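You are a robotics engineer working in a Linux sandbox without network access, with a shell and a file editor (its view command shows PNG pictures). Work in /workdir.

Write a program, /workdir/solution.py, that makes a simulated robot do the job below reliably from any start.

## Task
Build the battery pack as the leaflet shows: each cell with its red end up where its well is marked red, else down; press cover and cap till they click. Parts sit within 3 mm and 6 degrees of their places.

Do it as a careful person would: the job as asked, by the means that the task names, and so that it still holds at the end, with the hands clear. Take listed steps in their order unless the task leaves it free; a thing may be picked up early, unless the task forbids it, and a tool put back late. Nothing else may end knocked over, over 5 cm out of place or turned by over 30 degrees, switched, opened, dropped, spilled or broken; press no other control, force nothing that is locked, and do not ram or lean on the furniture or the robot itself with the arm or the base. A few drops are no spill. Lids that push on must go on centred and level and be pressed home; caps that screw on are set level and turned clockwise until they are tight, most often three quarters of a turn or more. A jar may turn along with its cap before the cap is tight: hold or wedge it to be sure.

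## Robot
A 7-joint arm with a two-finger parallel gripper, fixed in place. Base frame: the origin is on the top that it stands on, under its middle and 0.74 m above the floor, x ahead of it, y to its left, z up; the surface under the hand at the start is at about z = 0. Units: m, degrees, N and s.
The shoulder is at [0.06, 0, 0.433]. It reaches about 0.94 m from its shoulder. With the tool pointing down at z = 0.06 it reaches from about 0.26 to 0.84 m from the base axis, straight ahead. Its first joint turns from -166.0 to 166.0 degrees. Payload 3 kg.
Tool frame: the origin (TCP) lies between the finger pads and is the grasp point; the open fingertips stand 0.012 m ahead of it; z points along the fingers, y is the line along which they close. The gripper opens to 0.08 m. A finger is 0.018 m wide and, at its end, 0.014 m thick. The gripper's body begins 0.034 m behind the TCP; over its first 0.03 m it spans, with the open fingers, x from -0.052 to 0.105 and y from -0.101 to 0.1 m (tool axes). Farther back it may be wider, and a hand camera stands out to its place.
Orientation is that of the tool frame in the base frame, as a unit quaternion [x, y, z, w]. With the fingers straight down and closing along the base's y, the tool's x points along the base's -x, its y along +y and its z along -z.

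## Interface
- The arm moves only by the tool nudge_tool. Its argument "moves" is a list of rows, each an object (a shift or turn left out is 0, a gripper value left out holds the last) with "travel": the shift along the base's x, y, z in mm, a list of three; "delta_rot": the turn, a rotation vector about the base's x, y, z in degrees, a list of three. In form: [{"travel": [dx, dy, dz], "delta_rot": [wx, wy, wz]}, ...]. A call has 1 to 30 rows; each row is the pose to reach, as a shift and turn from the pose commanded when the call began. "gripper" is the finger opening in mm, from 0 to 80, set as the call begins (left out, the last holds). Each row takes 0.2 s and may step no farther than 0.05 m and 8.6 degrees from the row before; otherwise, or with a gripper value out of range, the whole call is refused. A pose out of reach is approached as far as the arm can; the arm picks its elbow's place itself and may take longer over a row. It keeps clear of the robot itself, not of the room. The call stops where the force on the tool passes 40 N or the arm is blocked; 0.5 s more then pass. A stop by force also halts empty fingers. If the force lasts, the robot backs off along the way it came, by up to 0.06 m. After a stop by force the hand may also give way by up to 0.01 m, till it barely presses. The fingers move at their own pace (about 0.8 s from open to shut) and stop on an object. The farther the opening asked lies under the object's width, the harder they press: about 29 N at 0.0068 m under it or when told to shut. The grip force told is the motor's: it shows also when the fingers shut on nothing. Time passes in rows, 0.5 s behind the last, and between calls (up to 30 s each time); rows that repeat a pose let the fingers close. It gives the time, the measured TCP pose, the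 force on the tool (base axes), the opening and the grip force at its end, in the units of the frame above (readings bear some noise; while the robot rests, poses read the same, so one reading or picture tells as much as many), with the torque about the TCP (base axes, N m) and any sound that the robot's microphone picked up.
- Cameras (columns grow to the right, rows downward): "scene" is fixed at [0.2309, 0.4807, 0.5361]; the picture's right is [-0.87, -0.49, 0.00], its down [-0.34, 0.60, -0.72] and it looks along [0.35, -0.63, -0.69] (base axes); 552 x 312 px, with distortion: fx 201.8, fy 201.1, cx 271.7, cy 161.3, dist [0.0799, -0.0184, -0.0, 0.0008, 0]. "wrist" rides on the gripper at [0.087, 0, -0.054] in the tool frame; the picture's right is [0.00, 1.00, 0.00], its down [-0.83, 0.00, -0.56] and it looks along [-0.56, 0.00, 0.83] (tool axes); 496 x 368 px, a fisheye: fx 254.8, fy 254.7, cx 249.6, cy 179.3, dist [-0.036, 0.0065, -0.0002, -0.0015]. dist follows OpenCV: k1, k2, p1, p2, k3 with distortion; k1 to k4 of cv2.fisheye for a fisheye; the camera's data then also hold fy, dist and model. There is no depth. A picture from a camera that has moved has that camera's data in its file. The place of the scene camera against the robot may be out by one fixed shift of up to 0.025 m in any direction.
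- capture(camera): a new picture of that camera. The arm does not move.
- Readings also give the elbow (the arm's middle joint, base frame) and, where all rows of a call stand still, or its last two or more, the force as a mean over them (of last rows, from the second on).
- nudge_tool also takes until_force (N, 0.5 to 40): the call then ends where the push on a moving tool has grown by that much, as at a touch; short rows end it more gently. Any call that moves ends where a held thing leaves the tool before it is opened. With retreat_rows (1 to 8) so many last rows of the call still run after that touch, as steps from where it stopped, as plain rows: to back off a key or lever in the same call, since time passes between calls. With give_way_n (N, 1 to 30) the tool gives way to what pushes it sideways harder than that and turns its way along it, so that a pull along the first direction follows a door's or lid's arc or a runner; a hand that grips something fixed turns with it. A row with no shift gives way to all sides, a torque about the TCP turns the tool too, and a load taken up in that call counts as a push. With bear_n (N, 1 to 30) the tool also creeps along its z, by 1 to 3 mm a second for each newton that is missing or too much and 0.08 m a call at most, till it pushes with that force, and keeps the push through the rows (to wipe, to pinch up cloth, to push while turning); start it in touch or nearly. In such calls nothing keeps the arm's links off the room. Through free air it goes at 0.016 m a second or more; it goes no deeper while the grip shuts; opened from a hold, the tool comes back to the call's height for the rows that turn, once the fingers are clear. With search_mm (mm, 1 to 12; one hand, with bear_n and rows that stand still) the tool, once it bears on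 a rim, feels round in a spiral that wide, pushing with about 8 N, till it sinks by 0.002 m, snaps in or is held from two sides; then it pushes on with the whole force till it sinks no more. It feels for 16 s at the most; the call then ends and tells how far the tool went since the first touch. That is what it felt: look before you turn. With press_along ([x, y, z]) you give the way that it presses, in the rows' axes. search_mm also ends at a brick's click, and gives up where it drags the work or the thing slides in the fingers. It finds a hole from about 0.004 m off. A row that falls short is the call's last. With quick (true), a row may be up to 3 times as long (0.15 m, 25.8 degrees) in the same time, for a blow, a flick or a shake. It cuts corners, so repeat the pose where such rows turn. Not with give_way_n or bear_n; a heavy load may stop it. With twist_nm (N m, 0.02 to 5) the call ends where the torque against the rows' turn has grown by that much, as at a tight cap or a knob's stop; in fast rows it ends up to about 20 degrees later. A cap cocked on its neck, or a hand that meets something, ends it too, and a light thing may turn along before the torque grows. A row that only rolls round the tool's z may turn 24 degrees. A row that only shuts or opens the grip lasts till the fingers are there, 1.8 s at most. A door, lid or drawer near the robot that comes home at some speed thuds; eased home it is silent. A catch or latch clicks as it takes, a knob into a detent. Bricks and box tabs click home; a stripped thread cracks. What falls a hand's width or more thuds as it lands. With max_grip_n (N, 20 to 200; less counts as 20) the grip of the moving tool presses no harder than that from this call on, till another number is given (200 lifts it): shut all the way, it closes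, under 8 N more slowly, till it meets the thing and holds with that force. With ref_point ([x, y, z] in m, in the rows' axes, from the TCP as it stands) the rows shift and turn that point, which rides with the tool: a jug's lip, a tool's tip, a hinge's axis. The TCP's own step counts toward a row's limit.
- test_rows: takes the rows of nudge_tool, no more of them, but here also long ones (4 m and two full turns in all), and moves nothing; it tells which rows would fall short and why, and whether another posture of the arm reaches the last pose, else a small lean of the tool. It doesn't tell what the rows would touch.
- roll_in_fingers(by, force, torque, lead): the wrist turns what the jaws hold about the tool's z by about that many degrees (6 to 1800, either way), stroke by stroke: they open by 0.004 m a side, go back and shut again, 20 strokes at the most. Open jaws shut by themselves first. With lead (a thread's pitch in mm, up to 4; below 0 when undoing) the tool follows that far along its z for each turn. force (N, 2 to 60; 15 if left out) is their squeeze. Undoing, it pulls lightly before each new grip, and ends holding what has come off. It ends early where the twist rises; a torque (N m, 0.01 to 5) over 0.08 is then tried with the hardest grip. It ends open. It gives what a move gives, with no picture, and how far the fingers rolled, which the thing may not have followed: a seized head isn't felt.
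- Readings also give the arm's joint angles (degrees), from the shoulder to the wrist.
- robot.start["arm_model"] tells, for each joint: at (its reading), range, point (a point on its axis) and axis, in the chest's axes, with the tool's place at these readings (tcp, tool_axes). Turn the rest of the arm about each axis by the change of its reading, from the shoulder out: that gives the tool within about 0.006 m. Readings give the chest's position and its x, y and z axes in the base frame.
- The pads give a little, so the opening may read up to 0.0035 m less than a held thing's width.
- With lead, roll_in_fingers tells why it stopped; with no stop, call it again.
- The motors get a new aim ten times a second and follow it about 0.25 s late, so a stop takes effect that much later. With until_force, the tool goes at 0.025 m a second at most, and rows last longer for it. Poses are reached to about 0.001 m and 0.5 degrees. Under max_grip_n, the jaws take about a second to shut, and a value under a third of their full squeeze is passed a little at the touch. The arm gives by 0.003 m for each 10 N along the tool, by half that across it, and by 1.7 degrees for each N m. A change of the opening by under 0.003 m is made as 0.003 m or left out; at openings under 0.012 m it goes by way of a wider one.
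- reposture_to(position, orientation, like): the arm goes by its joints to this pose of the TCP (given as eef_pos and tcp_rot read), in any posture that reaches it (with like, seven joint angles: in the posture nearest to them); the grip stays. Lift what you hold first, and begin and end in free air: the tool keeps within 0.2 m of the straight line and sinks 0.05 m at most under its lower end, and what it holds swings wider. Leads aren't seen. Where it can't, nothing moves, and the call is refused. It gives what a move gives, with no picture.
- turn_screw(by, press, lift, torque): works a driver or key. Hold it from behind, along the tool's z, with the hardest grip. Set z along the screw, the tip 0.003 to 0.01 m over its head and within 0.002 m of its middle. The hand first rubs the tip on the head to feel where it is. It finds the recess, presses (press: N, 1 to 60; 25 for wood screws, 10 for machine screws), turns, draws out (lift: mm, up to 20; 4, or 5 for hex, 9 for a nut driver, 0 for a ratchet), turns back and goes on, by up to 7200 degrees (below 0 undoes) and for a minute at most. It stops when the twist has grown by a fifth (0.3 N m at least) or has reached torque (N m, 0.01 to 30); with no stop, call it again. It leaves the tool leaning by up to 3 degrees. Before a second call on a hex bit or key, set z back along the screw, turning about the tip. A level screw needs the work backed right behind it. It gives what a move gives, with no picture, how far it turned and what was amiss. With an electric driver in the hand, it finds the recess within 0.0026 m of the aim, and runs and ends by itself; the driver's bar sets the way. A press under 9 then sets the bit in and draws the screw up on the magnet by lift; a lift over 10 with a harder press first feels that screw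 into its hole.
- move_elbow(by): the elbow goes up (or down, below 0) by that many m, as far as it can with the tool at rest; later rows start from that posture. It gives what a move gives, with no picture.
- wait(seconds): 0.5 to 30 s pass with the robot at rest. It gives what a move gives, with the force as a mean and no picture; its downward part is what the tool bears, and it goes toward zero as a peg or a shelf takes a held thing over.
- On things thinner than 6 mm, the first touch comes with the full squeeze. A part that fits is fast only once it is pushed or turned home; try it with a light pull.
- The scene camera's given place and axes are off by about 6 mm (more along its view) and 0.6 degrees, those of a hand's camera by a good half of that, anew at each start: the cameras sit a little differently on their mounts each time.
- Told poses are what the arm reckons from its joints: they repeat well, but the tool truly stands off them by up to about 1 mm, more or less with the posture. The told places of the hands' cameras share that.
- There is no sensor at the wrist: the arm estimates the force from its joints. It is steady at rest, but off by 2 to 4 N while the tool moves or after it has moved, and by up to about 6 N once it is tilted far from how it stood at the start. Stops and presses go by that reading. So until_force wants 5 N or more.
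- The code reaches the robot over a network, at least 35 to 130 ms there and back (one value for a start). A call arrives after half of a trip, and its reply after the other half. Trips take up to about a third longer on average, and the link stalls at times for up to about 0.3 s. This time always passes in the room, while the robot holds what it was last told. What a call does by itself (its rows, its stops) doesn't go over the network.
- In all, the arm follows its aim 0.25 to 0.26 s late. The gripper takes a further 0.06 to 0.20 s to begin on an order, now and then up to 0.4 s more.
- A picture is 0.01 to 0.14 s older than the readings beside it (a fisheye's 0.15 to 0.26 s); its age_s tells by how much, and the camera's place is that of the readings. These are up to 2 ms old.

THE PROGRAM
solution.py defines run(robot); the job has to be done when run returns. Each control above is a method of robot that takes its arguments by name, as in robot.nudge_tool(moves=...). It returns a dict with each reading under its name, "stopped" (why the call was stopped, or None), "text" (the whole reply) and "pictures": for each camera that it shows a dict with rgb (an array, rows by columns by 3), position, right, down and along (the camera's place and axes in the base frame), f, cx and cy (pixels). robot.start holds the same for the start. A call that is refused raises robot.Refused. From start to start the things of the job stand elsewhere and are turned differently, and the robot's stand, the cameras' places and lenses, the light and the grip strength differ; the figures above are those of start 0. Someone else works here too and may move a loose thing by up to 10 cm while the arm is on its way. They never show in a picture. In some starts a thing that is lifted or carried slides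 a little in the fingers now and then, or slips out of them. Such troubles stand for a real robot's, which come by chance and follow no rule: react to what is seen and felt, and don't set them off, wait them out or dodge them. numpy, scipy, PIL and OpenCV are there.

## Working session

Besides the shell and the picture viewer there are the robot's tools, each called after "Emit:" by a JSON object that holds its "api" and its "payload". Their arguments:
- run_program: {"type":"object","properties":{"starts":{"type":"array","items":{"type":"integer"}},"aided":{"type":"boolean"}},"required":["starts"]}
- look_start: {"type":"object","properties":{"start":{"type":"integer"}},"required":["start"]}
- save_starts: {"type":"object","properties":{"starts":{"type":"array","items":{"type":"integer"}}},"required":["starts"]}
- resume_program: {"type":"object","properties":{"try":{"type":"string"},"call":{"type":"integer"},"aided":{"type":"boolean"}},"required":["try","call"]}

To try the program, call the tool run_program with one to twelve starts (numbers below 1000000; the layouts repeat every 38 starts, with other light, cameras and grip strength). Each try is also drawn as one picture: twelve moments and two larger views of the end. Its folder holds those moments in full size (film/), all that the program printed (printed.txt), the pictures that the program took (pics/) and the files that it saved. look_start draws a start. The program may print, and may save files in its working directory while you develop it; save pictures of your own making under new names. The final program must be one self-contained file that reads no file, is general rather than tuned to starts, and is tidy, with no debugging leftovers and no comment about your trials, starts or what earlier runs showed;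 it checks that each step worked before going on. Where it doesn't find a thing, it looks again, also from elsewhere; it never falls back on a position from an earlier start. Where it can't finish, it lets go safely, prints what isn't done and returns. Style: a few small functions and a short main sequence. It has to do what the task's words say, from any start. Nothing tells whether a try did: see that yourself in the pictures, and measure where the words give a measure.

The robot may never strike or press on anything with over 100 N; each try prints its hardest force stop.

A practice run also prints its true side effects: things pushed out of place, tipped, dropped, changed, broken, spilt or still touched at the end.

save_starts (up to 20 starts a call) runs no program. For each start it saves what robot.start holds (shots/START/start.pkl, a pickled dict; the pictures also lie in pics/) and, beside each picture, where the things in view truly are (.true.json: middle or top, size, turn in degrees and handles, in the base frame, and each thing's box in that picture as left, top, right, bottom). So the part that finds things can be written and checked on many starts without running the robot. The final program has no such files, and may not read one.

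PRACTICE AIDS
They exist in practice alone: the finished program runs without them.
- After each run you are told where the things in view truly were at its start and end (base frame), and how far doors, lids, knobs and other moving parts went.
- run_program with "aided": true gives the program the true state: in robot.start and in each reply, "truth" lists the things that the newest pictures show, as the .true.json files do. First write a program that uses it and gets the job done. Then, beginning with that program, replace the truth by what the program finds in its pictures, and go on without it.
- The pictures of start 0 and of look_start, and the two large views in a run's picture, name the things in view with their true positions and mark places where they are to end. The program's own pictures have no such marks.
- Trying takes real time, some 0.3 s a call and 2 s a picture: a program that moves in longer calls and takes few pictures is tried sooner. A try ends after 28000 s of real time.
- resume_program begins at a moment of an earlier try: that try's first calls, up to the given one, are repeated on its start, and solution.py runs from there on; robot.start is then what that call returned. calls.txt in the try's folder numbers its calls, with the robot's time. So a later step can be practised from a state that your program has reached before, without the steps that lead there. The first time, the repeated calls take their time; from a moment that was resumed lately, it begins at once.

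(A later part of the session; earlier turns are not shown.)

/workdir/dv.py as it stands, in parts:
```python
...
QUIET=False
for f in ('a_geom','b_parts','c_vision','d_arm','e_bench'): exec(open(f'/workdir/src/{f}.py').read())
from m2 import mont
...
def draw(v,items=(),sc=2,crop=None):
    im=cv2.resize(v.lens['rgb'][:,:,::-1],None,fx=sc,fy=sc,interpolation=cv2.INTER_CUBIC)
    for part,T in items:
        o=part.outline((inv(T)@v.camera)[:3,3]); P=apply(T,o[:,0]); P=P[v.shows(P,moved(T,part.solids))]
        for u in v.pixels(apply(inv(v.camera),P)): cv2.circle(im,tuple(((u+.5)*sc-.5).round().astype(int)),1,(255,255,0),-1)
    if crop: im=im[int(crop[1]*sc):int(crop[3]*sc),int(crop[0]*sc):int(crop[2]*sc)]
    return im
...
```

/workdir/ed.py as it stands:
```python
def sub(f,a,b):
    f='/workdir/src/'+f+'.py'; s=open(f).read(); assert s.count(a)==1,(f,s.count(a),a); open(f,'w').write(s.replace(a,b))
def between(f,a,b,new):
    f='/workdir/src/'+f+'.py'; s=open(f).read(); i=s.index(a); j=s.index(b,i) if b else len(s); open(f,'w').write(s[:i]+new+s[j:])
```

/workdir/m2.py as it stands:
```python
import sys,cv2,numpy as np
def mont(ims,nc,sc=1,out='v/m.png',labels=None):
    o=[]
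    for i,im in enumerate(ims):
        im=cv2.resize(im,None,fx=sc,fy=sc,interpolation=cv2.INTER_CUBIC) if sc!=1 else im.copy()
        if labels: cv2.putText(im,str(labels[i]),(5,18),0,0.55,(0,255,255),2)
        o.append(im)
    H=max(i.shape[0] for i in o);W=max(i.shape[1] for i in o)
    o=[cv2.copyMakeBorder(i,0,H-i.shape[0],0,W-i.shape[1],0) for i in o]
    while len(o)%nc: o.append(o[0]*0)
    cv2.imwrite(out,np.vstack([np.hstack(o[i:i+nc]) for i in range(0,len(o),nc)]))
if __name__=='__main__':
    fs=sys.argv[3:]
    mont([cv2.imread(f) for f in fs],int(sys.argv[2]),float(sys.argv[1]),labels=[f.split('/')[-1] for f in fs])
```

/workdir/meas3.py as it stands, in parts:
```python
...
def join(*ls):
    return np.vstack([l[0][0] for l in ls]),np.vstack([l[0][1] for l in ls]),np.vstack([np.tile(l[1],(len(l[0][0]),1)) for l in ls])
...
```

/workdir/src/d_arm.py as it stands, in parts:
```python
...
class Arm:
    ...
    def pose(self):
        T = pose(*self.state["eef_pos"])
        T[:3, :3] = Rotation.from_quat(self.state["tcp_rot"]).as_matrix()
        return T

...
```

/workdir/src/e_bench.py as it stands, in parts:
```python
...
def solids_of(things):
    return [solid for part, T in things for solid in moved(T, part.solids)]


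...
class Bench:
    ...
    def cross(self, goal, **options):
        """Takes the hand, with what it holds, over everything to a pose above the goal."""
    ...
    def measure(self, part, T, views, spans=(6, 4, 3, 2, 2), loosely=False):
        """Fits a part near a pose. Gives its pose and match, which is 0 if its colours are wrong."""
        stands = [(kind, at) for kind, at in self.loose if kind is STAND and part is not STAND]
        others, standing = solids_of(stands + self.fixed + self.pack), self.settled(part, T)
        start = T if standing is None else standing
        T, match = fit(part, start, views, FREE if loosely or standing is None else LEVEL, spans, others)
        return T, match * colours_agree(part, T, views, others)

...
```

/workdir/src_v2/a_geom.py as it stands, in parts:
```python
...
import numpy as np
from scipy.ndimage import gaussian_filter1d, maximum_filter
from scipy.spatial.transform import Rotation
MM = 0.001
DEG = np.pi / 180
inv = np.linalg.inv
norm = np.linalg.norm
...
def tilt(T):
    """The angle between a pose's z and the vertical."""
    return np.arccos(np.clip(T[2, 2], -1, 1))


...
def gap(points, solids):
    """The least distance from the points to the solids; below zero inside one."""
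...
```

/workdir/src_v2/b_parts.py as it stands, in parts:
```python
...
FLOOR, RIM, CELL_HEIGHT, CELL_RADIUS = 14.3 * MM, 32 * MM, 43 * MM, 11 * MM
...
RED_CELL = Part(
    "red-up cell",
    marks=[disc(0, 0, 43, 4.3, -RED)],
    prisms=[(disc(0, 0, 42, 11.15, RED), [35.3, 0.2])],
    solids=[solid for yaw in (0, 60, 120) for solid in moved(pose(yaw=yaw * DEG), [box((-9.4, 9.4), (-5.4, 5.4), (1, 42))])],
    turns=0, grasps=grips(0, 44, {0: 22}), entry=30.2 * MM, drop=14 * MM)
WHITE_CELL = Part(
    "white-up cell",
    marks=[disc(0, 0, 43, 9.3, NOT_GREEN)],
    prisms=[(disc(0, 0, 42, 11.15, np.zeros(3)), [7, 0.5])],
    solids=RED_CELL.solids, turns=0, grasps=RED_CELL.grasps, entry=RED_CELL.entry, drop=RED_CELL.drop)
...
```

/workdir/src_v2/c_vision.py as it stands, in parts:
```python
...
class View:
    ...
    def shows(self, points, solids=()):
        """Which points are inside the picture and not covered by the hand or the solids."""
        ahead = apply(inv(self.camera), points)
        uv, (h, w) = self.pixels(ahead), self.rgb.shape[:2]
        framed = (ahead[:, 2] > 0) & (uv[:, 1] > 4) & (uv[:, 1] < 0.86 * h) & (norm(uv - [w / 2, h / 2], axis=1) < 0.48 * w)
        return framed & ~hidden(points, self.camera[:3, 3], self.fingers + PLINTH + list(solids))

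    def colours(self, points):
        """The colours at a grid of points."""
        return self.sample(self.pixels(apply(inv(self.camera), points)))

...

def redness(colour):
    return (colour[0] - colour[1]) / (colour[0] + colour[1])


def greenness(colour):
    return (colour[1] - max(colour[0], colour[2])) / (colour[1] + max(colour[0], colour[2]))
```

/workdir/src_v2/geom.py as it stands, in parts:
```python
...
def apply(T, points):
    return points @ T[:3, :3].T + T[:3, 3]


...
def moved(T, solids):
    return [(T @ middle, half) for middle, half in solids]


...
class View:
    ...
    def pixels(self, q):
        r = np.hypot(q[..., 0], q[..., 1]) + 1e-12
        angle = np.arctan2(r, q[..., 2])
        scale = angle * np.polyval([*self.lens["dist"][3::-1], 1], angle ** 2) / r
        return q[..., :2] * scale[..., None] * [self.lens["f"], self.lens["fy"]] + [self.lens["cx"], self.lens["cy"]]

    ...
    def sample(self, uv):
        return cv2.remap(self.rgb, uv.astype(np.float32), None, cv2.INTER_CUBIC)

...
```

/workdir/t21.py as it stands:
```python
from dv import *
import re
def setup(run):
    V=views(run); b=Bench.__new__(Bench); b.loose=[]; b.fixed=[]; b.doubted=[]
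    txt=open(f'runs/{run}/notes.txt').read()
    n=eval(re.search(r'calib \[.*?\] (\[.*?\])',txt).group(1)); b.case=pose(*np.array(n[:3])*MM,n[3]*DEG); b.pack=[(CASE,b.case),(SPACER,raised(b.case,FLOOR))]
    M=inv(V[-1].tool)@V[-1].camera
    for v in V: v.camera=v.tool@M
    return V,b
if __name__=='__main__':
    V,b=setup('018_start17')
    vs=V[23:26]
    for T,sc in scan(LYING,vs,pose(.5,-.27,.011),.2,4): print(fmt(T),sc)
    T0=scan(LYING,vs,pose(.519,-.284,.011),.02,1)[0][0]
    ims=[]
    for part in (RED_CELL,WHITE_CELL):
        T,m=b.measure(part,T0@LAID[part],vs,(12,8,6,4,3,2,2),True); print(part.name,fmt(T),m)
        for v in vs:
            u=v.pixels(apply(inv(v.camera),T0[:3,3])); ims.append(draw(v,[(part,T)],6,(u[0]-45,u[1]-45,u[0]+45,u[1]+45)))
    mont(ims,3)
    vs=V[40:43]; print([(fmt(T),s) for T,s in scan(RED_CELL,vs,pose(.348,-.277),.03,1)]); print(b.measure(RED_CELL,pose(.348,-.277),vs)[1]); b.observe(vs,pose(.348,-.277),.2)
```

```bash
cd /workdir && cat > e2.py <<'EOF'
from ed import *
between('c_vision','def redness(colour):',None,'''def redness(colour):
    return (colour[..., 0] - colour[..., 1]) / (colour[..., 0] + colour[..., 1])


def greenness(colour):
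    rest = np.maximum(colour[..., 0], colour[..., 2])
    return (colour[..., 1] - rest) / (colour[..., 1] + rest)


def scan_cell(part, views, centre, reach, count):
    """The likeliest poses of a cell that stands, leans or lies within reach of centre, by its sleeve and band."""
    pitch = 4 * MM
    across = np.arange(-reach, reach, pitch)
    grid = np.stack(np.meshgrid(across, across, np.arange(-0.01, 0.1, pitch), indexing="ij"), -1) + [*centre[:2, 3], 0]
    green, red, shown = np.zeros((3, *grid.shape[:3]), np.float32)
    for view in views:
        seen = view.shows(grid.reshape(-1, 3)).reshape(shown.shape)
        colours = view.colours(grid.reshape(len(grid), -1, 3)).reshape(grid.shape).clip(0) + 10
        green += seen * greenness(colours).clip(0, 0.4)
        red += seen * (redness(colours) - 0.15).clip(0, 0.2)
        shown += seen
    green, red = (gaussian_filter(tone / (shown + 0.5), 1) for tone in (green, red))
    band = 0.018 if part is RED_CELL else -0.018
    turns = [pose(yaw=yaw, pitch=lean) for lean in np.arange(0, 110, 15) * DEG
             for yaw in np.linspace(0, 2 * np.pi, int(24 * np.sin(lean)) + 1, endpoint=False)]
    top, best = np.zeros_like(shown), np.zeros(shown.shape, int)
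    for index, turn in enumerate(turns):
        score = sum(np.roll(tone, -np.rint(along * turn[:3, 2] / pitch).astype(int), (0, 1, 2))
                    for tone, along in ((red, band), (green, band / 3), (green, -band / 4), (green, -band * 0.8)))
        best[score > top], top = index, np.maximum(top, score)
    peaks = np.argwhere(top == maximum_filter(top, 5))
    peaks = sorted(map(tuple, peaks), key=lambda peak: -top[peak])[:count]
    return [(pose(*grid[peak]) @ turns[best[peak]] @ pose(z=-CELL_HEIGHT / 2), top[peak]) for peak in peaks]
''')
sub('a_geom','import gaussian_filter1d,','import gaussian_filter, gaussian_filter1d,')
EOF
python e2.py; cat > t26.py <<'EOF'
from t21 import *
import dv,glob
def cases():
    out=[('021_start13',38),('023_start32',89),('023_start6',18),('023_start8',53),('023_start8',64),('023_start32',38)]
    for run in sorted(glob.glob('runs/026*')):
        out+=[(run[5:],int(m.group(1))) for m in re.finditer(r'\[(\d+)\] DROP .*cell',open(run+'/notes.txt').read())]
    return out
C={}
def get(run):
    if run not in C:
        C.clear(); C[run]=setup(run)
    return C[run]
def mid(T): return apply(T,np.array([0,0,CELL_HEIGHT/2]))
def fallen(vs):
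    cells={tuple(o['centre']):o for v in vs for o in v.truth if o['name']=='battery cell'}
    c=vs[1].tool
    return cells,[o for o in cells.values() if (8<o['tilt']<172 or o['centre'][2]>.0375) and norm(np.array(o['centre'][:2])-c[:2,3])<.2]
if __name__=='__main__':
  for run,i in cases():
    V,b=get(run); vs=V[i:i+3]; cells,odd=fallen(vs); c=vs[1].tool
    for o in odd:
        part=RED_CELL if o['tilt']<=90 else WHITE_CELL; t=time.time()
        G=scan_cell(part,vs,c,.2,40); t=time.time()-t
        k=[j for j,(T,s) in enumerate(G) if norm(mid(T)-o['centre'])<.015]
        if not k: print(run,i,o['centre'],o['tilt'],'NONE'); continue
        T,s=G[k[0]]; T2,m=b.measure(part,T,vs,(10,8,6,4,3,2,2),True)
        print(run,i,o['centre'],o['tilt'],'rank',k[:3],'s %.2f'%s,'err',((mid(T)-o['centre'])/MM).round(),round(tilt(T)/DEG),'-> ',((mid(T2)-o['centre'])/MM).round(),round(tilt(T2)/DEG),'m %.2f t %.1f'%(m,t))
EOF
python t26.py
```

```text
023_start32 89 [0.144, 0.211, 0.028] 90 rank [0] s 0.77 err [-6. -2.  2.] 90 ->  [-0.  0.  0.] 90 m 0.77 t 0.7
023_start6 18 [0.477, 0.273, 0.011] 90 rank [1] s 0.72 err [-0.  3.  7.] 75 ->  [ 0. -0. -0.] 90 m 0.78 t 0.7
023_start8 53 [0.268, 0.323, 0.03] 135 rank [0] s 0.70 err [-1. -8. -8.] 15 ->  [-2. -8. -1.] 18 m 0.26 t 0.7
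023_start8 64 [0.268, 0.323, 0.03] 135 rank [0] s 0.58 err [-4. -7. -4.] 30 ->  [ 1. -0.  0.] 44 m 0.63 t 0.8
026_start1 29 [0.696, 0.133, 0.011] 90 rank [0] s 0.72 err [3. 4. 3.] 90 ->  [ 1. -1.  1.] 91 m 0.82 t 0.8
026_start1 56 [0.447, 0.206, 0.061] 145 rank [0] s 0.59 err [-2.  2.  1.] 60 ->  [-4.  4.  6.] 72 m 0.00 t 0.8
026_start10 18 [0.418, 0.15, 0.011] 90 rank [1] s 0.75 err [-1.  5.  3.] 75 ->  [-0.  1.  1.] 92 m 0.72 t 0.8
026_start10 29 [0.418, 0.15, 0.011] 90 rank [1] s 0.79 err [-4.  3. -1.] 90 ->  [-2.  4. -3.] 85 m 0.45 t 0.8
026_start10 50 [0.418, 0.15, 0.011] 90 rank [0] s 0.80 err [0. 6. 3.] 75 ->  [-1.  7. -0.] 85 m 0.37 t 0.7
026_start10 50 [0.338, 0.197, 0.039] 180 NONE
026_start10 56 [0.418, 0.15, 0.011] 90 rank [0] s 0.82 err [-3.  6.  3.] 75 ->  [-2.  5. -4.] 90 m 0.45 t 0.7
026_start10 56 [0.338, 0.197, 0.039] 180 NONE
026_start20 18 [0.291, 0.325, 0.011] 90 rank [0] s 0.79 err [-4.  2.  3.] 75 ->  [-1. -1.  0.] 89 m 0.67 t 0.7
026_start20 35 [0.531, 0.343, 0.011] 90 rank [1] s 0.74 err [-4.  4.  3.] 75 ->  [-0.  1. -0.] 92 m 0.66 t 0.7
026_start20 46 [0.531, 0.343, 0.011] 90 rank [2] s 0.72 err [0. 5. 3.] 75 ->  [-0.  1.  0.] 90 m 0.77 t 0.7
026_start20 52 [0.291, 0.325, 0.011] 90 rank [0] s 0.74 err [-3.  4.  3.] 75 ->  [-3.  1.  1.] 87 m 0.30 t 0.7
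026_start20 58 [0.243, 0.261, 0.039] 180 NONE
026_start20 58 [0.291, 0.325, 0.011] 90 rank [0] s 0.78 err [-0.  6.  3.] 90 ->  [-3.  2.  1.] 85 m 0.34 t 0.7
026_start3 18 [0.299, -0.301, 0.011] 90 rank [2] s 0.80 err [ 5.  2. -1.] 75 ->  [ 1. -0. -0.] 88 m 0.72 t 0.7
026_start3 24 [0.124, -0.323, 0.011] 90 rank [3] s 0.75 err [0. 5. 3.] 75 ->  [-0.  4.  9.] 82 m 0.34 t 0.7
026_start3 24 [0.299, -0.301, 0.011] 90 NONE
026_start3 30 [0.124, -0.323, 0.011] 90 NONE
026_start3 30 [0.299, -0.301, 0.011] 90 rank [1] s 0.80 err [ 8.  3. -1.] 75 ->  [ 1. -0.  0.] 86 m 0.80 t 0.8
026_start3 36 [0.012, -0.537, 0.011] 90 rank [1] s 0.71 err [-3.  3. -1.] 90 ->  [ 0. -1. -0.] 92 m 0.83 t 0.7
026_start3 42 [0.124, -0.323, 0.011] 90 rank [1] s 0.67 err [-3. -7.  3.] 75 ->  [ 1. -9. 10.] 63 m 0.41 t 0.7
026_start3 42 [0.012, -0.537, 0.011] 90 rank [4] s 0.58 err [-3. -5. -5.] 60 ->  [-8. -7. -6.] 68 m 0.00 t 0.7
026_start3 53 [0.124, -0.323, 0.011] 90 rank [0] s 0.77 err [-4. -7. -1.] 75 ->  [  1. -10.   6.] 69 m 0.47 t 0.7
026_start3 53 [0.155, -0.504, 0.039] 180 NONE
026_start3 53 [0.012, -0.537, 0.011] 90 rank [4] s 0.60 err [-12.  -1.  -5.] 15 ->  [-11.  -4. -17.] 64 m 0.00 t 0.7
026_start3 59 [0.124, -0.323, 0.011] 90 rank [1] s 0.67 err [-4. -8.  3.] 75 ->  [-3. -5.  3.] 59 m 0.52 t 0.8
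026_start3 59 [0.155, -0.504, 0.039] 180 NONE
026_start3 59 [0.012, -0.537, 0.011] 90 NONE
026_start4 27 [0.44, 0.063, 0.011] 90 rank [4] s 0.61 err [2. 4. 3.] 75 ->  [ 0. -0.  0.] 91 m 0.77 t 0.8
026_start4 33 [0.44, 0.063, 0.011] 90 rank [2] s 0.74 err [6. 8. 7.] 105 ->  [ 2.  2. -0.] 86 m 0.47 t 0.7
026_start4 39 [0.44, 0.063, 0.011] 90 rank [1] s 0.78 err [1. 7. 3.] 105 ->  [1. 0. 1.] 89 m 0.74 t 0.8
026_start4 50 [0.44, 0.063, 0.011] 90 rank [1] s 0.79 err [1. 6. 3.] 105 ->  [ 0. -0.  0.] 89 m 0.76 t 0.8
026_start5 55 [0.464, 0.248, 0.023] 139 rank [5] s 0.71 err [-7.  0. -5.] 15 ->  [-8.  1.  1.] 15 m 0.28 t 0.8
```

```bash
cd /workdir && cat > t27.py <<'EOF'
from t26 import *
def shaken(b,part,T,vs,rounds,rng,sd=(4,15),keep=True):
    middle=pose(z=.0215); best=T,-1
    for k in range(rounds):
        nudge=pose(*rng.normal(size=6)*([sd[0]*MM]*3+[sd[1]*DEG]*3)*(k>0))
        base=best[0] if best[1]>.3 and keep else T
        best=max(best,b.measure(part,base@middle@nudge@inv(middle),vs,(8,6,4,3,2,2),True),key=lambda f:f[1])
        if best[1]>.7: break
    return best,k
if __name__=='__main__':
  for run,i in cases():
    V,b=get(run); vs=V[i:i+3]; cells,odd=fallen(vs); c=vs[1].tool
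    for o in odd:
        if o['tilt']==180: continue
        part=RED_CELL if o['tilt']<=90 else WHITE_CELL
        G=scan_cell(part,vs,c,.2,40)
        k=[j for j,(T,s) in enumerate(G) if norm(mid(T)-o['centre'])<.015]
        if not k: print(run,i,o['centre'],o['tilt'],'NONE',[v.shows(np.array([o['centre']]))[0] for v in vs]); continue
        T,s=G[k[0]]; out=[]; t=time.time()
        for seed in range(3):
            (T2,m),n=shaken(b,part,T,vs,16,np.random.default_rng(seed))
            out.append('%.0fmm %d m%.2f n%d'%(norm(mid(T2)-o['centre'])/MM,round(tilt(T2)/DEG),m,n))
        print(run,i,o['tilt'],' | '.join(out),'t%.1f'%((time.time()-t)/3))
EOF
python t27.py
```

```text
023_start32 89 90 0mm 90 m0.75 n3 | 0mm 90 m0.76 n5 | 0mm 90 m0.76 n2 t0.2
023_start6 18 90 0mm 90 m0.79 n0 | 0mm 90 m0.79 n0 | 0mm 90 m0.79 n0 t0.0
023_start8 53 135 8mm 22 m0.28 n15 | 1mm 44 m0.67 n15 | 8mm 22 m0.28 n15 t0.7
023_start8 64 135 1mm 44 m0.66 n15 | 1mm 44 m0.66 n15 | 1mm 44 m0.65 n15 t0.7
026_start1 29 90 2mm 91 m0.82 n0 | 2mm 91 m0.82 n0 | 2mm 91 m0.82 n0 t0.0
026_start1 56 145 5mm 71 m0.21 n15 | 6mm 50 m0.27 n15 | 6mm 60 m0.25 n15 t0.7
026_start10 18 90 1mm 92 m0.71 n0 | 1mm 92 m0.71 n0 | 1mm 92 m0.71 n0 t0.0
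026_start10 29 90 1mm 89 m0.68 n15 | 1mm 89 m0.71 n10 | 1mm 89 m0.71 n2 t0.4
026_start10 50 90 5mm 105 m0.46 n15 | 2mm 91 m0.74 n4 | 10mm 92 m0.39 n15 t0.5
026_start10 56 90 6mm 91 m0.49 n15 | 1mm 89 m0.68 n15 | 6mm 91 m0.49 n15 t0.6
026_start20 18 90 1mm 92 m0.71 n13 | 1mm 92 m0.71 n2 | 1mm 92 m0.71 n14 t0.4
026_start20 35 90 1mm 92 m0.69 n15 | 1mm 93 m0.70 n15 | 1mm 93 m0.70 n15 t0.6
026_start20 46 90 1mm 90 m0.77 n0 | 1mm 90 m0.77 n0 | 1mm 90 m0.77 n0 t0.0
026_start20 52 90 1mm 90 m0.68 n15 | 1mm 90 m0.68 n15 | 1mm 90 m0.68 n15 t0.6
026_start20 58 90 1mm 90 m0.68 n15 | 8mm 101 m0.37 n15 | 8mm 102 m0.38 n15 t0.7
026_start3 18 90 1mm 88 m0.71 n0 | 1mm 88 m0.71 n0 | 1mm 88 m0.71 n0 t0.0
026_start3 24 90 1mm 90 m0.78 n1 | 1mm 90 m0.76 n9 | 1mm 90 m0.75 n6 t0.3
026_start3 24 [0.299, -0.301, 0.011] 90 NONE [np.True_, np.True_, np.False_]
026_start3 30 [0.124, -0.323, 0.011] 90 NONE [np.True_, np.True_, np.True_]
026_start3 30 90 1mm 86 m0.81 n0 | 1mm 86 m0.81 n0 | 1mm 86 m0.81 n0 t0.0
026_start3 36 90 1mm 92 m0.82 n0 | 1mm 92 m0.82 n0 | 1mm 92 m0.82 n0 t0.0
026_start3 42 90 8mm 81 m0.60 n15 | 15mm 59 m0.51 n15 | 2mm 83 m0.71 n14 t0.5
026_start3 42 90 12mm 68 m0.00 n15 | 12mm 68 m0.00 n15 | 12mm 68 m0.00 n15 t0.6
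026_start3 53 90 8mm 82 m0.51 n15 | 7mm 80 m0.50 n15 | 1mm 82 m0.72 n2 t0.4
026_start3 53 90 21mm 64 m0.00 n15 | 1mm 90 m0.82 n3 | 1mm 90 m0.84 n2 t0.3
026_start3 59 90 4mm 81 m0.66 n15 | 15mm 59 m0.54 n15 | 6mm 59 m0.57 n15 t0.6
026_start3 59 [0.012, -0.537, 0.011] 90 NONE [np.True_, np.False_, np.True_]
026_start4 27 90 1mm 91 m0.78 n0 | 1mm 91 m0.78 n0 | 1mm 91 m0.78 n0 t0.0
026_start4 33 90 2mm 89 m0.75 n0 | 2mm 89 m0.75 n0 | 2mm 89 m0.75 n0 t0.0
026_start4 39 90 1mm 90 m0.74 n0 | 1mm 90 m0.74 n0 | 1mm 90 m0.74 n0 t0.0
026_start4 50 90 0mm 89 m0.75 n0 | 0mm 89 m0.75 n0 | 0mm 89 m0.75 n0 t0.0
026_start5 55 139 0mm 40 m0.60 n15 | 0mm 40 m0.61 n15 | 9mm 18 m0.31 n15 t0.6
```

```bash
cd /workdir && cat > t28.py <<'EOF'
from t27 import *
ims=[]
for run,i,c in (('026_start1',56,(.447,.206,.061)),('026_start3',42,(.124,-.323,.011)),('026_start3',30,(.124,-.323,.011)),('026_start10',50,(.418,.15,.011))):
    V,b=get(run); vs=V[i:i+3]
    for v in vs:
        u=v.pixels(apply(inv(v.camera),np.array(c))); u=np.clip(u,50,[446,318]); ims.append(draw(v,[],3,(u[0]-50,u[1]-50,u[0]+50,u[1]+50))[:298,:298])
mont(ims,6)
EOF
python t28.py
```

```text
(no output)
```

View /workdir/v/m.png

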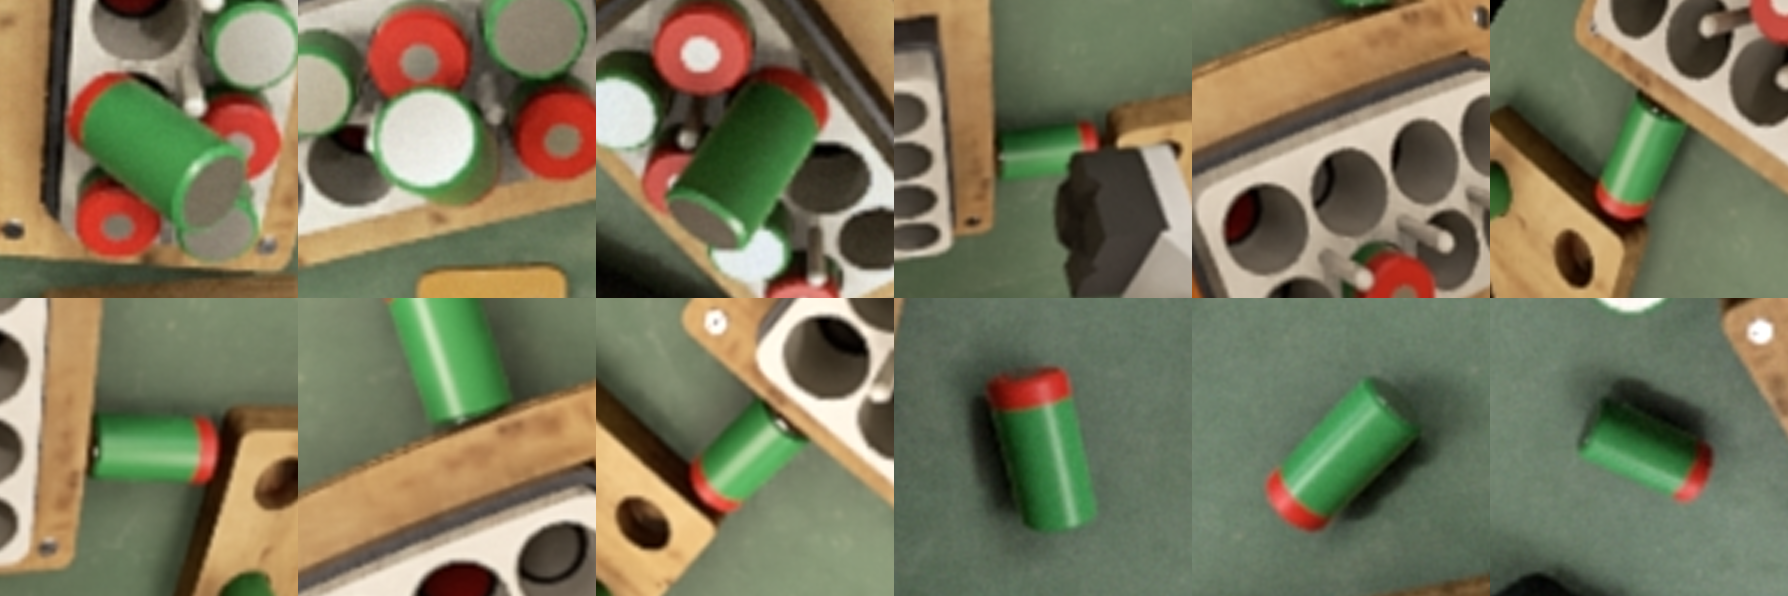

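```bash
cd /workdir && cat > e3.py <<'EOF'
from ed import *
between('c_vision','def scan_cell(part',None,'''# Points on and beside a cell (mm: towards its red end, sideways, towards the eye), and what green and red count there.
SKIN = np.array([(x, 11 * np.sin(a), 11 * np.cos(a), *counts) for a in (-1, 0, 1)
                 for x, counts in ((-19, (1, 0)), (-9, (1, 0)), (1, (1, 0)), (11, (1, -1)), (16, (0, 1.5)), (19, (0, 1.5)))]
                + [(x, y, 0, -1, 0) for x in (-17, -8, 1, 10) for y in (-13.5, 13.5)]
                + [(18, y, 0, 0, -1) for y in (-13.5, 13.5)] + [(-24, y, 8, -1, 0) for y in (-5, 5)])


def likeness(middles, axes, views):
    """How much the colours in the views are those of cells with these middles, whose red ends point along the axes."""
    total = 0
    for view in views:
        side = np.cross(axes, view.camera[:3, 3] - middles)
        side /= norm(side, axis=1)[:, None]
        colours = view.colours(middles[:, None] + SKIN[:, :3] * MM @ np.stack([axes, side, np.cross(side, axes)], 1))
        tones = greenness(colours).clip(0, 0.3) @ SKIN[:, 3] + (redness(colours) - 0.15).clip(0, 0.3) @ SKIN[:, 4]
        total = total + tones * view.shows(middles)
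    return total


def scan_cell(part, views, centre, reach, count, solids):
    """Poses in which a cell may stand, lean or lie within reach of centre: the greenest places, fitted by colours."""
    across = np.arange(-reach, reach, 0.005)
    grid = np.stack(np.meshgrid(across, across, np.arange(0.01, 0.08, 0.005)), -1) + [*centre[:2, 3], 0]
    seen = np.array([view.shows(grid.reshape(-1, 3)) for view in views])
    green = np.array([greenness(view.colours(grid.reshape(len(grid), -1, 3))).ravel().clip(0, 0.4) for view in views])
    green = gaussian_filter(((green * seen).sum(0) / (seen.sum(0) + 0.5)).reshape(grid.shape[:3]), 1)
    peaks = green == maximum_filter(green, 5)
    places = [point for point in grid[peaks][np.argsort(-green[peaks])[:8 * count]] if gap(point[None], solids) > 0]
    random, poses = np.random.default_rng(0), []
    for place in places[:count]:
        mean, spread = np.r_[place, 0, 0, 0], np.repeat([0.006, 1], 3)
        for _ in range(10):
            middles, axes = np.hsplit(random.normal(mean, spread, (400, 6)), 2)
            axes /= norm(axes, axis=1)[:, None]
            best = np.c_[middles, axes][np.argsort(-likeness(middles, axes, views))[:20]]
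            mean, spread = best.mean(0), 0.3 * spread + best.std(0)
        x, y, z = mean[3:] * (1 if part is RED_CELL else -1)
        poses.append(pose(*mean[:3], np.arctan2(y, x), np.arctan2(np.hypot(x, y), z)) @ pose(z=-CELL_HEIGHT / 2))
    return poses
''')
sub('c_vision','''        return self.sample(self.pixels(apply(inv(self.camera), points)))''','''        return self.sample(self.pixels(apply(inv(self.camera), points))).clip(1)''')
EOF
python e3.py; cat > t29.py <<'EOF'
from t27 import *
if __name__=='__main__':
  for run,i in cases():
    V,b=get(run); vs=V[i:i+3]; cells,odd=fallen(vs); c=vs[1].tool
    known=[solid for o in cells.values() if o not in odd for solid in moved(pose(*o['centre'])@pose(z=-.0215),RED_CELL.solids)]+solids_of(b.pack)
    for o in odd:
        part=RED_CELL if o['tilt']<=90 else WHITE_CELL; t=time.time()
        G=scan_cell(part,vs,c,.2,8,known); t=time.time()-t
        k=[j for j,T in enumerate(G) if norm(mid(T)-o['centre'])<.015]
        if not k: print(run,i,o['centre'],o['tilt'],'NONE',[v.shows(np.array([o['centre']]))[0] for v in vs]); continue
        T=G[k[0]]; out=[]
        T1,m1=b.measure(part,T,vs,(4,3,2,2),True)
        (T2,m),n=shaken(b,part,T,vs,10,np.random.default_rng(0),(2,8))
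        print(run,i,o['tilt'],k,'%.0fmm %d'%(norm(mid(T)-o['centre'])/MM,round(tilt(T)/DEG)),'| %.0fmm %d m%.2f'%(norm(mid(T1)-o['centre'])/MM,round(tilt(T1)/DEG),m1),'| %.0fmm %d m%.2f n%d'%(norm(mid(T2)-o['centre'])/MM,round(tilt(T2)/DEG),m,n),'t%.1f'%t)
EOF
python t29.py
```

```text
023_start32 89 90 [0] 1mm 92 | 0mm 90 m0.76 | 0mm 90 m0.76 n0 t0.6
023_start6 18 90 [0, 3] 1mm 88 | 0mm 90 m0.78 | 0mm 90 m0.79 n0 t0.6
023_start8 53 135 [0] 1mm 45 | 1mm 44 m0.65 | 1mm 44 m0.67 n9 t0.5
023_start8 64 135 [0, 6] 1mm 45 | 1mm 44 m0.64 | 1mm 44 m0.65 n9 t0.5
026_start1 29 90 [0, 1] 2mm 89 | 2mm 91 m0.82 | 2mm 91 m0.82 n0 t0.6
026_start1 56 145 [0] 6mm 60 | 5mm 64 m0.22 | 1mm 35 m0.67 n9 t0.6
026_start10 18 90 [1] 2mm 89 | 1mm 92 m0.72 | 1mm 92 m0.71 n0 t0.6
026_start10 29 90 [0] 1mm 97 | 1mm 89 m0.69 | 1mm 89 m0.70 n9 t0.6
026_start10 50 90 [0] 1mm 89 | 1mm 90 m0.71 | 1mm 90 m0.72 n0 t0.6
026_start10 50 180 [2] 1mm 11 | 1mm 0 m0.71 | 1mm 0 m0.71 n0 t0.6
026_start10 56 90 [0] 1mm 89 | 1mm 89 m0.70 | 1mm 89 m0.64 n9 t0.5
026_start10 56 [0.338, 0.197, 0.039] 180 NONE [np.True_, np.True_, np.True_]
026_start20 18 90 [0] 1mm 89 | 1mm 90 m0.67 | 1mm 92 m0.71 n7 t0.6
026_start20 35 90 [0] 1mm 90 | 1mm 92 m0.67 | 1mm 92 m0.70 n9 t0.6
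026_start20 46 90 [0] 1mm 87 | 1mm 90 m0.76 | 1mm 90 m0.76 n0 t0.6
026_start20 52 90 [0] 1mm 90 | 1mm 90 m0.67 | 1mm 90 m0.67 n9 t0.6
026_start20 58 180 [3] 10mm 39 | 7mm 40 m0.00 | 11mm 18 m0.26 n9 t0.6
026_start20 58 90 [0] 1mm 92 | 1mm 90 m0.70 | 1mm 90 m0.70 n9 t0.6
026_start3 18 90 [0] 2mm 89 | 1mm 88 m0.72 | 1mm 88 m0.71 n0 t0.6
026_start3 24 90 [1] 1mm 91 | 1mm 90 m0.75 | 1mm 90 m0.77 n0 t0.6
026_start3 24 90 [0] 11mm 108 | 5mm 97 m0.00 | 1mm 86 m0.85 n0 t0.5
026_start3 30 90 [1] 1mm 89 | 1mm 89 m0.81 | 1mm 87 m0.76 n0 t0.6
026_start3 30 90 [0] 3mm 89 | 1mm 86 m0.79 | 1mm 86 m0.80 n0 t0.5
026_start3 36 90 [0] 1mm 91 | 1mm 92 m0.82 | 1mm 92 m0.82 n0 t0.5
026_start3 42 90 [0] 1mm 87 | 2mm 82 m0.70 | 2mm 82 m0.69 n9 t0.5
026_start3 42 90 [1] 4mm 86 | 2mm 90 m0.92 | 2mm 90 m0.93 n0 t0.6
026_start3 53 90 [0] 2mm 89 | 1mm 91 m0.75 | 12mm 83 m0.55 n9 t0.6
026_start3 53 180 [3] 2mm 8 | 1mm 1 m0.63 | 1mm 1 m0.62 n9 t0.6
026_start3 53 90 [2] 1mm 87 | 1mm 90 m0.82 | 1mm 90 m0.82 n0 t0.6
026_start3 59 90 [0] 1mm 85 | 2mm 90 m0.67 | 14mm 59 m0.55 n9 t0.6
026_start3 59 180 [2, 7] 9mm 16 | 8mm 11 m0.29 | 1mm 1 m0.68 n9 t0.6
026_start3 59 90 [1] 2mm 95 | 1mm 91 m0.89 | 1mm 91 m0.89 n0 t0.6
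026_start4 27 90 [1] 0mm 90 | 1mm 91 m0.78 | 1mm 91 m0.77 n0 t0.5
026_start4 33 90 [0] 3mm 101 | 2mm 89 m0.75 | 2mm 89 m0.76 n0 t0.6
026_start4 39 90 [0] 5mm 102 | 1mm 90 m0.74 | 1mm 89 m0.73 n0 t0.6
026_start4 50 90 [0] 1mm 95 | 0mm 89 m0.75 | 0mm 89 m0.75 n0 t0.5
026_start5 55 139 [0] 0mm 42 | 0mm 40 m0.59 | 0mm 40 m0.61 n9 t0.5
```

```bash
cd /workdir && grep -v -E "  seen" runs/023_start7/notes.txt | awk '/== link board/{p=1} p' | grep -v "TOUCH" | cut -c1-200 | head -110; grep -n -i -E "40 N|passed|SETBACK" runs/023_start35/notes.txt | cut -c1-300
```

```text
[65] == link board [0.0, 0.0, 43.0]
[65]   unwinding [-14.2, -6.5, -4.8, 151.9, -1.2, 34.6, -44.4]
[65]   unwound [-14.3, -6.5, -4.8, 151.9, -1.2, 34.5, -44.2]
[65]   plan link board [391.3, -124.5, 0.0, 61.4, 0.0, -0.0] grasp [26.0, 0.0, 42.0, 90.0, 15.0, 0.0] cost 1.30 1.01 unreached 0 0 twists [-123.   75.]
[67]   near [389.9, -123.5, 0.0, 61.2, 0.0, 0.0] 0.77
[67]    mv t=459 {'gripper': 0.0} err [-0.1 -0.1  0.5]   F [-1.3, -0.6, 0.8] w 21.10 39.80
[68]   gripped [0.1, 0.3, -0.5, 0.1, -0.3, 0.2] 0.70
[69]   in hand [ 1.  -0.5 -0.6 -0. ] 0.70 0.79 
[69]   track spacer [1.9, -0.7, 14.3, 0.1] 0.76
[69]   peck [0. 0.] [ 0.1 -0.3  3. ] True
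[70]   in hand [ 1.1 -0.6 -0.6 -0.1] 0.67 0.77 
[70]   lowered [0.1, 0.5, -0.3, -0.1, 0.3, 0.1]
[71]   seated [0.1, -0.2, 0.2, -0.0, 0.3, -0.1] 0.91
[71]   track spacer [1.9, -0.8, 14.3, 0.1] 0.72
[71] == cover [0.0, 0.0, 17.7]
[71]   plan cover [243.8, -274.1, 0.0, 51.1, -0.0, 0.0] grasp [26.0, 0.0, 68.0, -90.0, -15.0, 0.0] cost 0.86 1.13 unreached 0 0 twists [  32. -105.]
[73]   near [245.0, -274.1, 0.0, 51.0, 0.0, 0.0] 0.70
[73]    mv t=491 {'until_force': 8} err [ 0.5 -0.8 23.6]  {'out of reach, approached as far as the arm can': 'row 1 (row 1: joint 3, 6 at its end (1 is at the shoulder); short by 0.025 m and 1.0 degre
[73] SETBACK the hand met something over the cover [261.9, -254.7, 91.6, 140.7, 14.4, 179.6]
[76] == cover [0.0, 0.0, 17.7]
[76]   unwinding [88.5, 8.4, -138.8, 151.8, 9.6, 35.0, -52.2]
[76]   unwound [-48.5, -6.4, -3.2, 151.9, -0.5, 34.7, -44.8]
[76]   plan cover [244.2, -273.0, -0.0, 51.0, 0.0, -0.0] grasp [26.0, 0.0, 68.0, 180.0, 15.0, 0.0] cost 1.30 0.96 unreached 0 0 twists [122. -15.]
[78]   near [242.9, -273.9, 0.0, 51.2, 0.0, 0.0] 0.66
[78]    mv t=532 {'gripper': 0.0} err [-0.1  0.6  0.3]   F [-0.3, 0.9, -0.1] w 29.40 39.80
[79]   gripped [0.3, 0.5, -0.2, 0.4, -0.0, 0.3] 0.65
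[80]   in hand [ 0.4 -0.3  0.3  0.2] 0.49 0.51 
[80]   track spacer [1.9, -0.8, 14.3, 0.1] 0.40
[80]   peck [0. 0.] [ 0.4  0.2 11.8] False
[80]   peck [-0.5 -0.5] [-0.3 -1.1 11.4] False
[80]   peck [-0.5  0. ] [-0.7  0.1 11.9] False
[80]   peck [0.75 1.  ] [ 0.7  0.9 12.6] False
[80]   peck [-1.25 -0.75] [-0.1 -0.9 12.3] False
[81]   in hand [ 0.7 -0.3  0.   0.2] 0.51 0.62 
[81]   peck [-1.25 -0.75] [-1.8 -0.4 12.1] False
[81]   peck [-0.25  0.75] [-0.7  0.4 12.1] False
[81]   peck [-1.25 -1.  ] [-1.2 -0.5 11.9] False
[81]   peck [1.25 0.25] [ 1.5 -0.4 11.8] False
[81]   peck [1.5  0.75] [ 1.6  0.9 12.3] False
[82]   in hand [ 0.5 -0.3  0.5  0.2] 0.43 0.64 SLID
[82]   peck [0. 0.] [-0.2  0.2 12.7] False
[82]   peck [0.75 0.5 ] [ 0.8  0.3 12.8] False
[82]   peck [-0.5  -0.75] [ 0.2 -0.2 12.7] False
[82]   peck [-0.75 -0.75] [-0.8 -0.6 12.6] False
[82]   peck [0.25 1.  ] [-0.   0.3 12.5] False
[83]   in hand [ 0.1 -0.1 -0.1  0. ] 0.64 0.65 
[83]   peck [0.5  1.25] [ 1.2  1.7 12.8] False
[83]   peck [0.25 1.25] [ 0.2  1.4 12.7] False
[83]   peck [ 0. -1.] [-0.2 -0.4 12.8] False
[83]   peck [ 0.   -1.25] [ 0.6 -1.6 12.6] False
[83]   peck [-0.75 -1.5 ] [-0.8 -1.6 12.7] False
[84]   in hand [ 0.1 -0.1  0.4 -0. ] 0.59 0.66 
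[84]   peck [-1.25  0.  ] [-0.7 -0.1 12.6] False
[84]   peck [1.5  0.75] [ 1.3  0.1 12.2] False
[84]   peck [-1.75 -1.  ] [-2.1 -0.9 12.2] False
[84]   peck [1.5 1. ] [ 1.4  1.8 12.5] False
[84]   peck [-0.75  1.  ] [-0.3  0.5 12.7] False
[85]   in hand [ 0.3 -0.2  0.  -0. ] 0.66 0.68 
[85]   peck [-1.5  0. ] [-1.9  0.2 12.3] False
[85]   peck [ 0.75 -0.75] [ 1.1 -0.3 12.6] False
[85]   peck [0.75 1.  ] [ 0.7  0.4 12.5] False
[85]   peck [1.75 1.  ] [ 1.1  1.  12.3] False
[85]   peck [ 0. -1.] [-0.4 -1.2 12.4] False
[86]   in hand [ 0.3 -0.2  0.  -0. ] 0.64 0.63 
[86] SETBACK the cover did not go in [290.9, -62.1, 112.4, -135.3, -14.8, -179.7]
[86]   unwinding [-96.5, -47.9, 84.1, 146.8, 59.6, 59.0, -87.1]
[86]   unwound [-15.0, -6.5, 0.0, 152.0, -0.2, 34.4, -44.6]
[86]   plan cover [308.3, -43.4, 84.3, -134.9, -0.3, -0.1] grasp [25.8, -0.3, 67.9, 179.6, 14.5, -0.4] cost 1.44 0.73 unreached 0 0 twists [-15.  -1.]
[87]   in hand [ 0.2 -0.1 -0.1  0. ] 0.68 0.69 
[91] == cover [0.0, 0.0, 17.7]
[91]   plan cover [445.4, 108.4, 0.0, -120.4, 0.0, 0.0] grasp [26.0, 0.0, 68.0, 180.0, 15.0, 0.0] cost 0.76 0.96 unreached 0 0 twists [ -2. -15.]
[93]   near [445.9, 108.5, 0.0, -120.4, 0.0, 0.0] 0.77
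[93]    mv t=660 {'gripper': 0.0} err [-0.5 -0.4  0.3]   F [-0.4, 0.5, 2.1] w 29.40 40.40
[94]   gripped [0.9, 0.2, -0.1, -0.1, -0.1, -0.2] 0.66
[95]   in hand [ 0.6 -0.6 -0.  -0.1] 0.58 0.60 
[95]   track spacer [1.9, -0.9, 14.3, 0.1] 0.34
[95]   peck [0. 0.] [ 0.3 -0.1 12. ] False
[95]   peck [-0.75 -0.5 ] [-1.4 -0.2 11.9] False
[95]   peck [-0.5  -0.75] [-0.7 -1.2 11.9] False
[95]   peck [0.5  0.75] [ 0.8  1.2 12. ] False
[95]   peck [-0.5   0.25] [-0.2  0.2 12. ] False
[96]   in hand [ 0.5 -0.3  0.5 -0.1] 0.61 0.68 
[96]   peck [1.   0.25] [ 1.3 -0.1 11. ] False
[96]   peck [-0.5 -0.5] [-0.5 -1.1 11.8] False
[96]   peck [0. 1.] [-0.4  0.8 11.7] False
[96]   peck [0.75 0.5 ] [ 1.1  0.4 11.6] False
[96]   peck [ 0.5 -1. ] [-0.1 -1.2 11.7] False
[97]   in hand [ 0.3 -0.3  0.5 -0.1] 0.60 0.68 
[97]   peck [-0.75 -0.25] [-0.6 -0.4 11.7] False
[97]   peck [-1.5  -1.25] [-1.4 -0.7 11.6] False
[97]   peck [1.75 1.25] [ 0.9  1.6 12. ] False
[97]   peck [ 0.75 -0.75] [ 0.2 -0.4  7.3] True
[98]   in hand [ 0.4 -0.3  0.4 -0.1] 0.62 0.69 
[98]   lowered [-0.6, 1.1, 1.5, -0.3, 0.3, -0.3]
[98]    mv t=703 {'bear_n': 12, 'press_along': [0, 0, -1]} err [ 0.6 -0.2 -0.7]   F [-1.9, 0.6, 11.1] w 29.40 39.90
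[98]    mv t=705 {'bear_n': 20, 'press_along': [0, 0, -1]} err [ 0.7  0.5 -0.9]  {'heard': 'snap'} F [1.2, 2.4, 18.4] w 29.40 40.00
[98]    mv t=708 {} err [-1.3 -1.  -4.4]   F [-0.8, 0.0, 0.6] w 37.40 0.10
[99]   seated [-0.5, 1.2, 0.5, -0.4, -0.3, -0.1] 0.79
[99]   track spacer [1.9, -0.8, 14.3, 0.1] 0.00
[99] == cap [26.0, 0.0, 60.5]
[99]   unwinding [83.9, 45.5, -96.2, 147.2, 58.1, 56.9, -86.0]
[99]   unwound [-13.6, -6.5, -1.7, 152.0, -0.6, 34.6, -44.6]
[99]   plan cap [611.1, 53.5, -0.0, 60.6, 0.0, 0.0] grasp [0.0, 0.0, 15.0, 0.0, 15.0, 0.0] cost 1.33 0.92 unreached 0 1 twists [-10. -15.]
[101]   near [611.5, 53.7, 0.0, 60.3, 0.0, 0.0] 0.95
[101]    mv t=728 {'gripper': 0.0} err [-0.3  0.1  0.3]   F [-1.7, 0.7, 1.5] w 36.50 39.50
[102]   gripped [0.9, 0.4, -0.1, 0.1, -0.1, -0.2] 0.80
[103]   in hand [ 0.6 -0.5  0.3 -0. ] 0.82 0.92 
[103]   track cover [1.2, 0.4, 32.0, -0.3] 0.54
[103]   peck [0. 0.] [ 0.7 -0.2 11.2] False
[103]   peck [-0.25  0.  ] [-0.2 -0.4 10.9] False
186:[69]    mv t=351 {'until_force': 8} err [-0.2 -0.3  0.2] the force on the tool passed its limit at 40 N (the readings are from after the stop); the commanded pose is now the measured one {'stops so far': '1, the hardest at 40 N'} F [0.4, 0.6, 0.3] w 55.50 0.10
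187:[69]    mv t=353 {'gripper': 0.0} err [ 0.  -0.1 -0.1]  {'stops so far': '1, the hardest at 40 N'} F [0.4, 0.8, 0.5] w 36.50 40.50
189:[70]    mv t=359 {} err [ 0.2 -0.3  0.1]  {'stops so far': '1, the hardest at 40 N'} F [0.1, 0.2, -0.8] w 36.50 39.80
192:[71]    mv t=360 {'until_force': 10} err [ 0.4 -0.   0. ]  {'stops so far': '1, the hardest at 40 N'} F [0.8, -0.3, -0.2] w 36.50 39.60
193:[71]    mv t=362 {} err [ 0.4 -0.   0.2]  {'stops so far': '1, the hardest at 40 N'} F [0.6, 0.7, -0.5] w 36.50 39.90
194:[71]    mv t=362 {'until_force': 6} err [ 0.5 -0.1 -0.1]  {'stops so far': '1, the hardest at 40 N'} F [0.8, 0.5, -0.1] w 36.50 39.90
197:[72]    mv t=364 {'until_force': 6} err [ 0.8 -0.   2.6] TOUCH {'stops so far': '1, the hardest at 40 N'} F [1.2, 0.3, 0.2] w 36.50 40.50
199:[72]    mv t=366 {'bear_n': 12, 'press_along': [0, 0, -1]} err [ 0.8  0.3 -1.4]  {'heard': 'snap', 'stops so far': '1, the hardest at 40 N'} F [-1.1, 1.1, 8.0] w 36.50 39.40
200:[72]    mv t=369 {'gripper': 44.5} err [-0.2 -0.2  0.2]  {'stops so far': '1, the hardest at 40 N'} F [-0.3, 0.7, -1.7] w 44.50 0.10
201:[72]    mv t=370 {} err [-0.6 -0.5 -5.2]  {'stops so far': '1, the hardest at 40 N'} F [-0.9, 1.3, -0.9] w 44.50 0.00
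204:[73]    mv t=371 {} err [-0.1  0.3 -0.4]  {'stops so far': '1, the hardest at 40 N'} F [1.0, 0.4, -0.2] w 44.50 0.00
```

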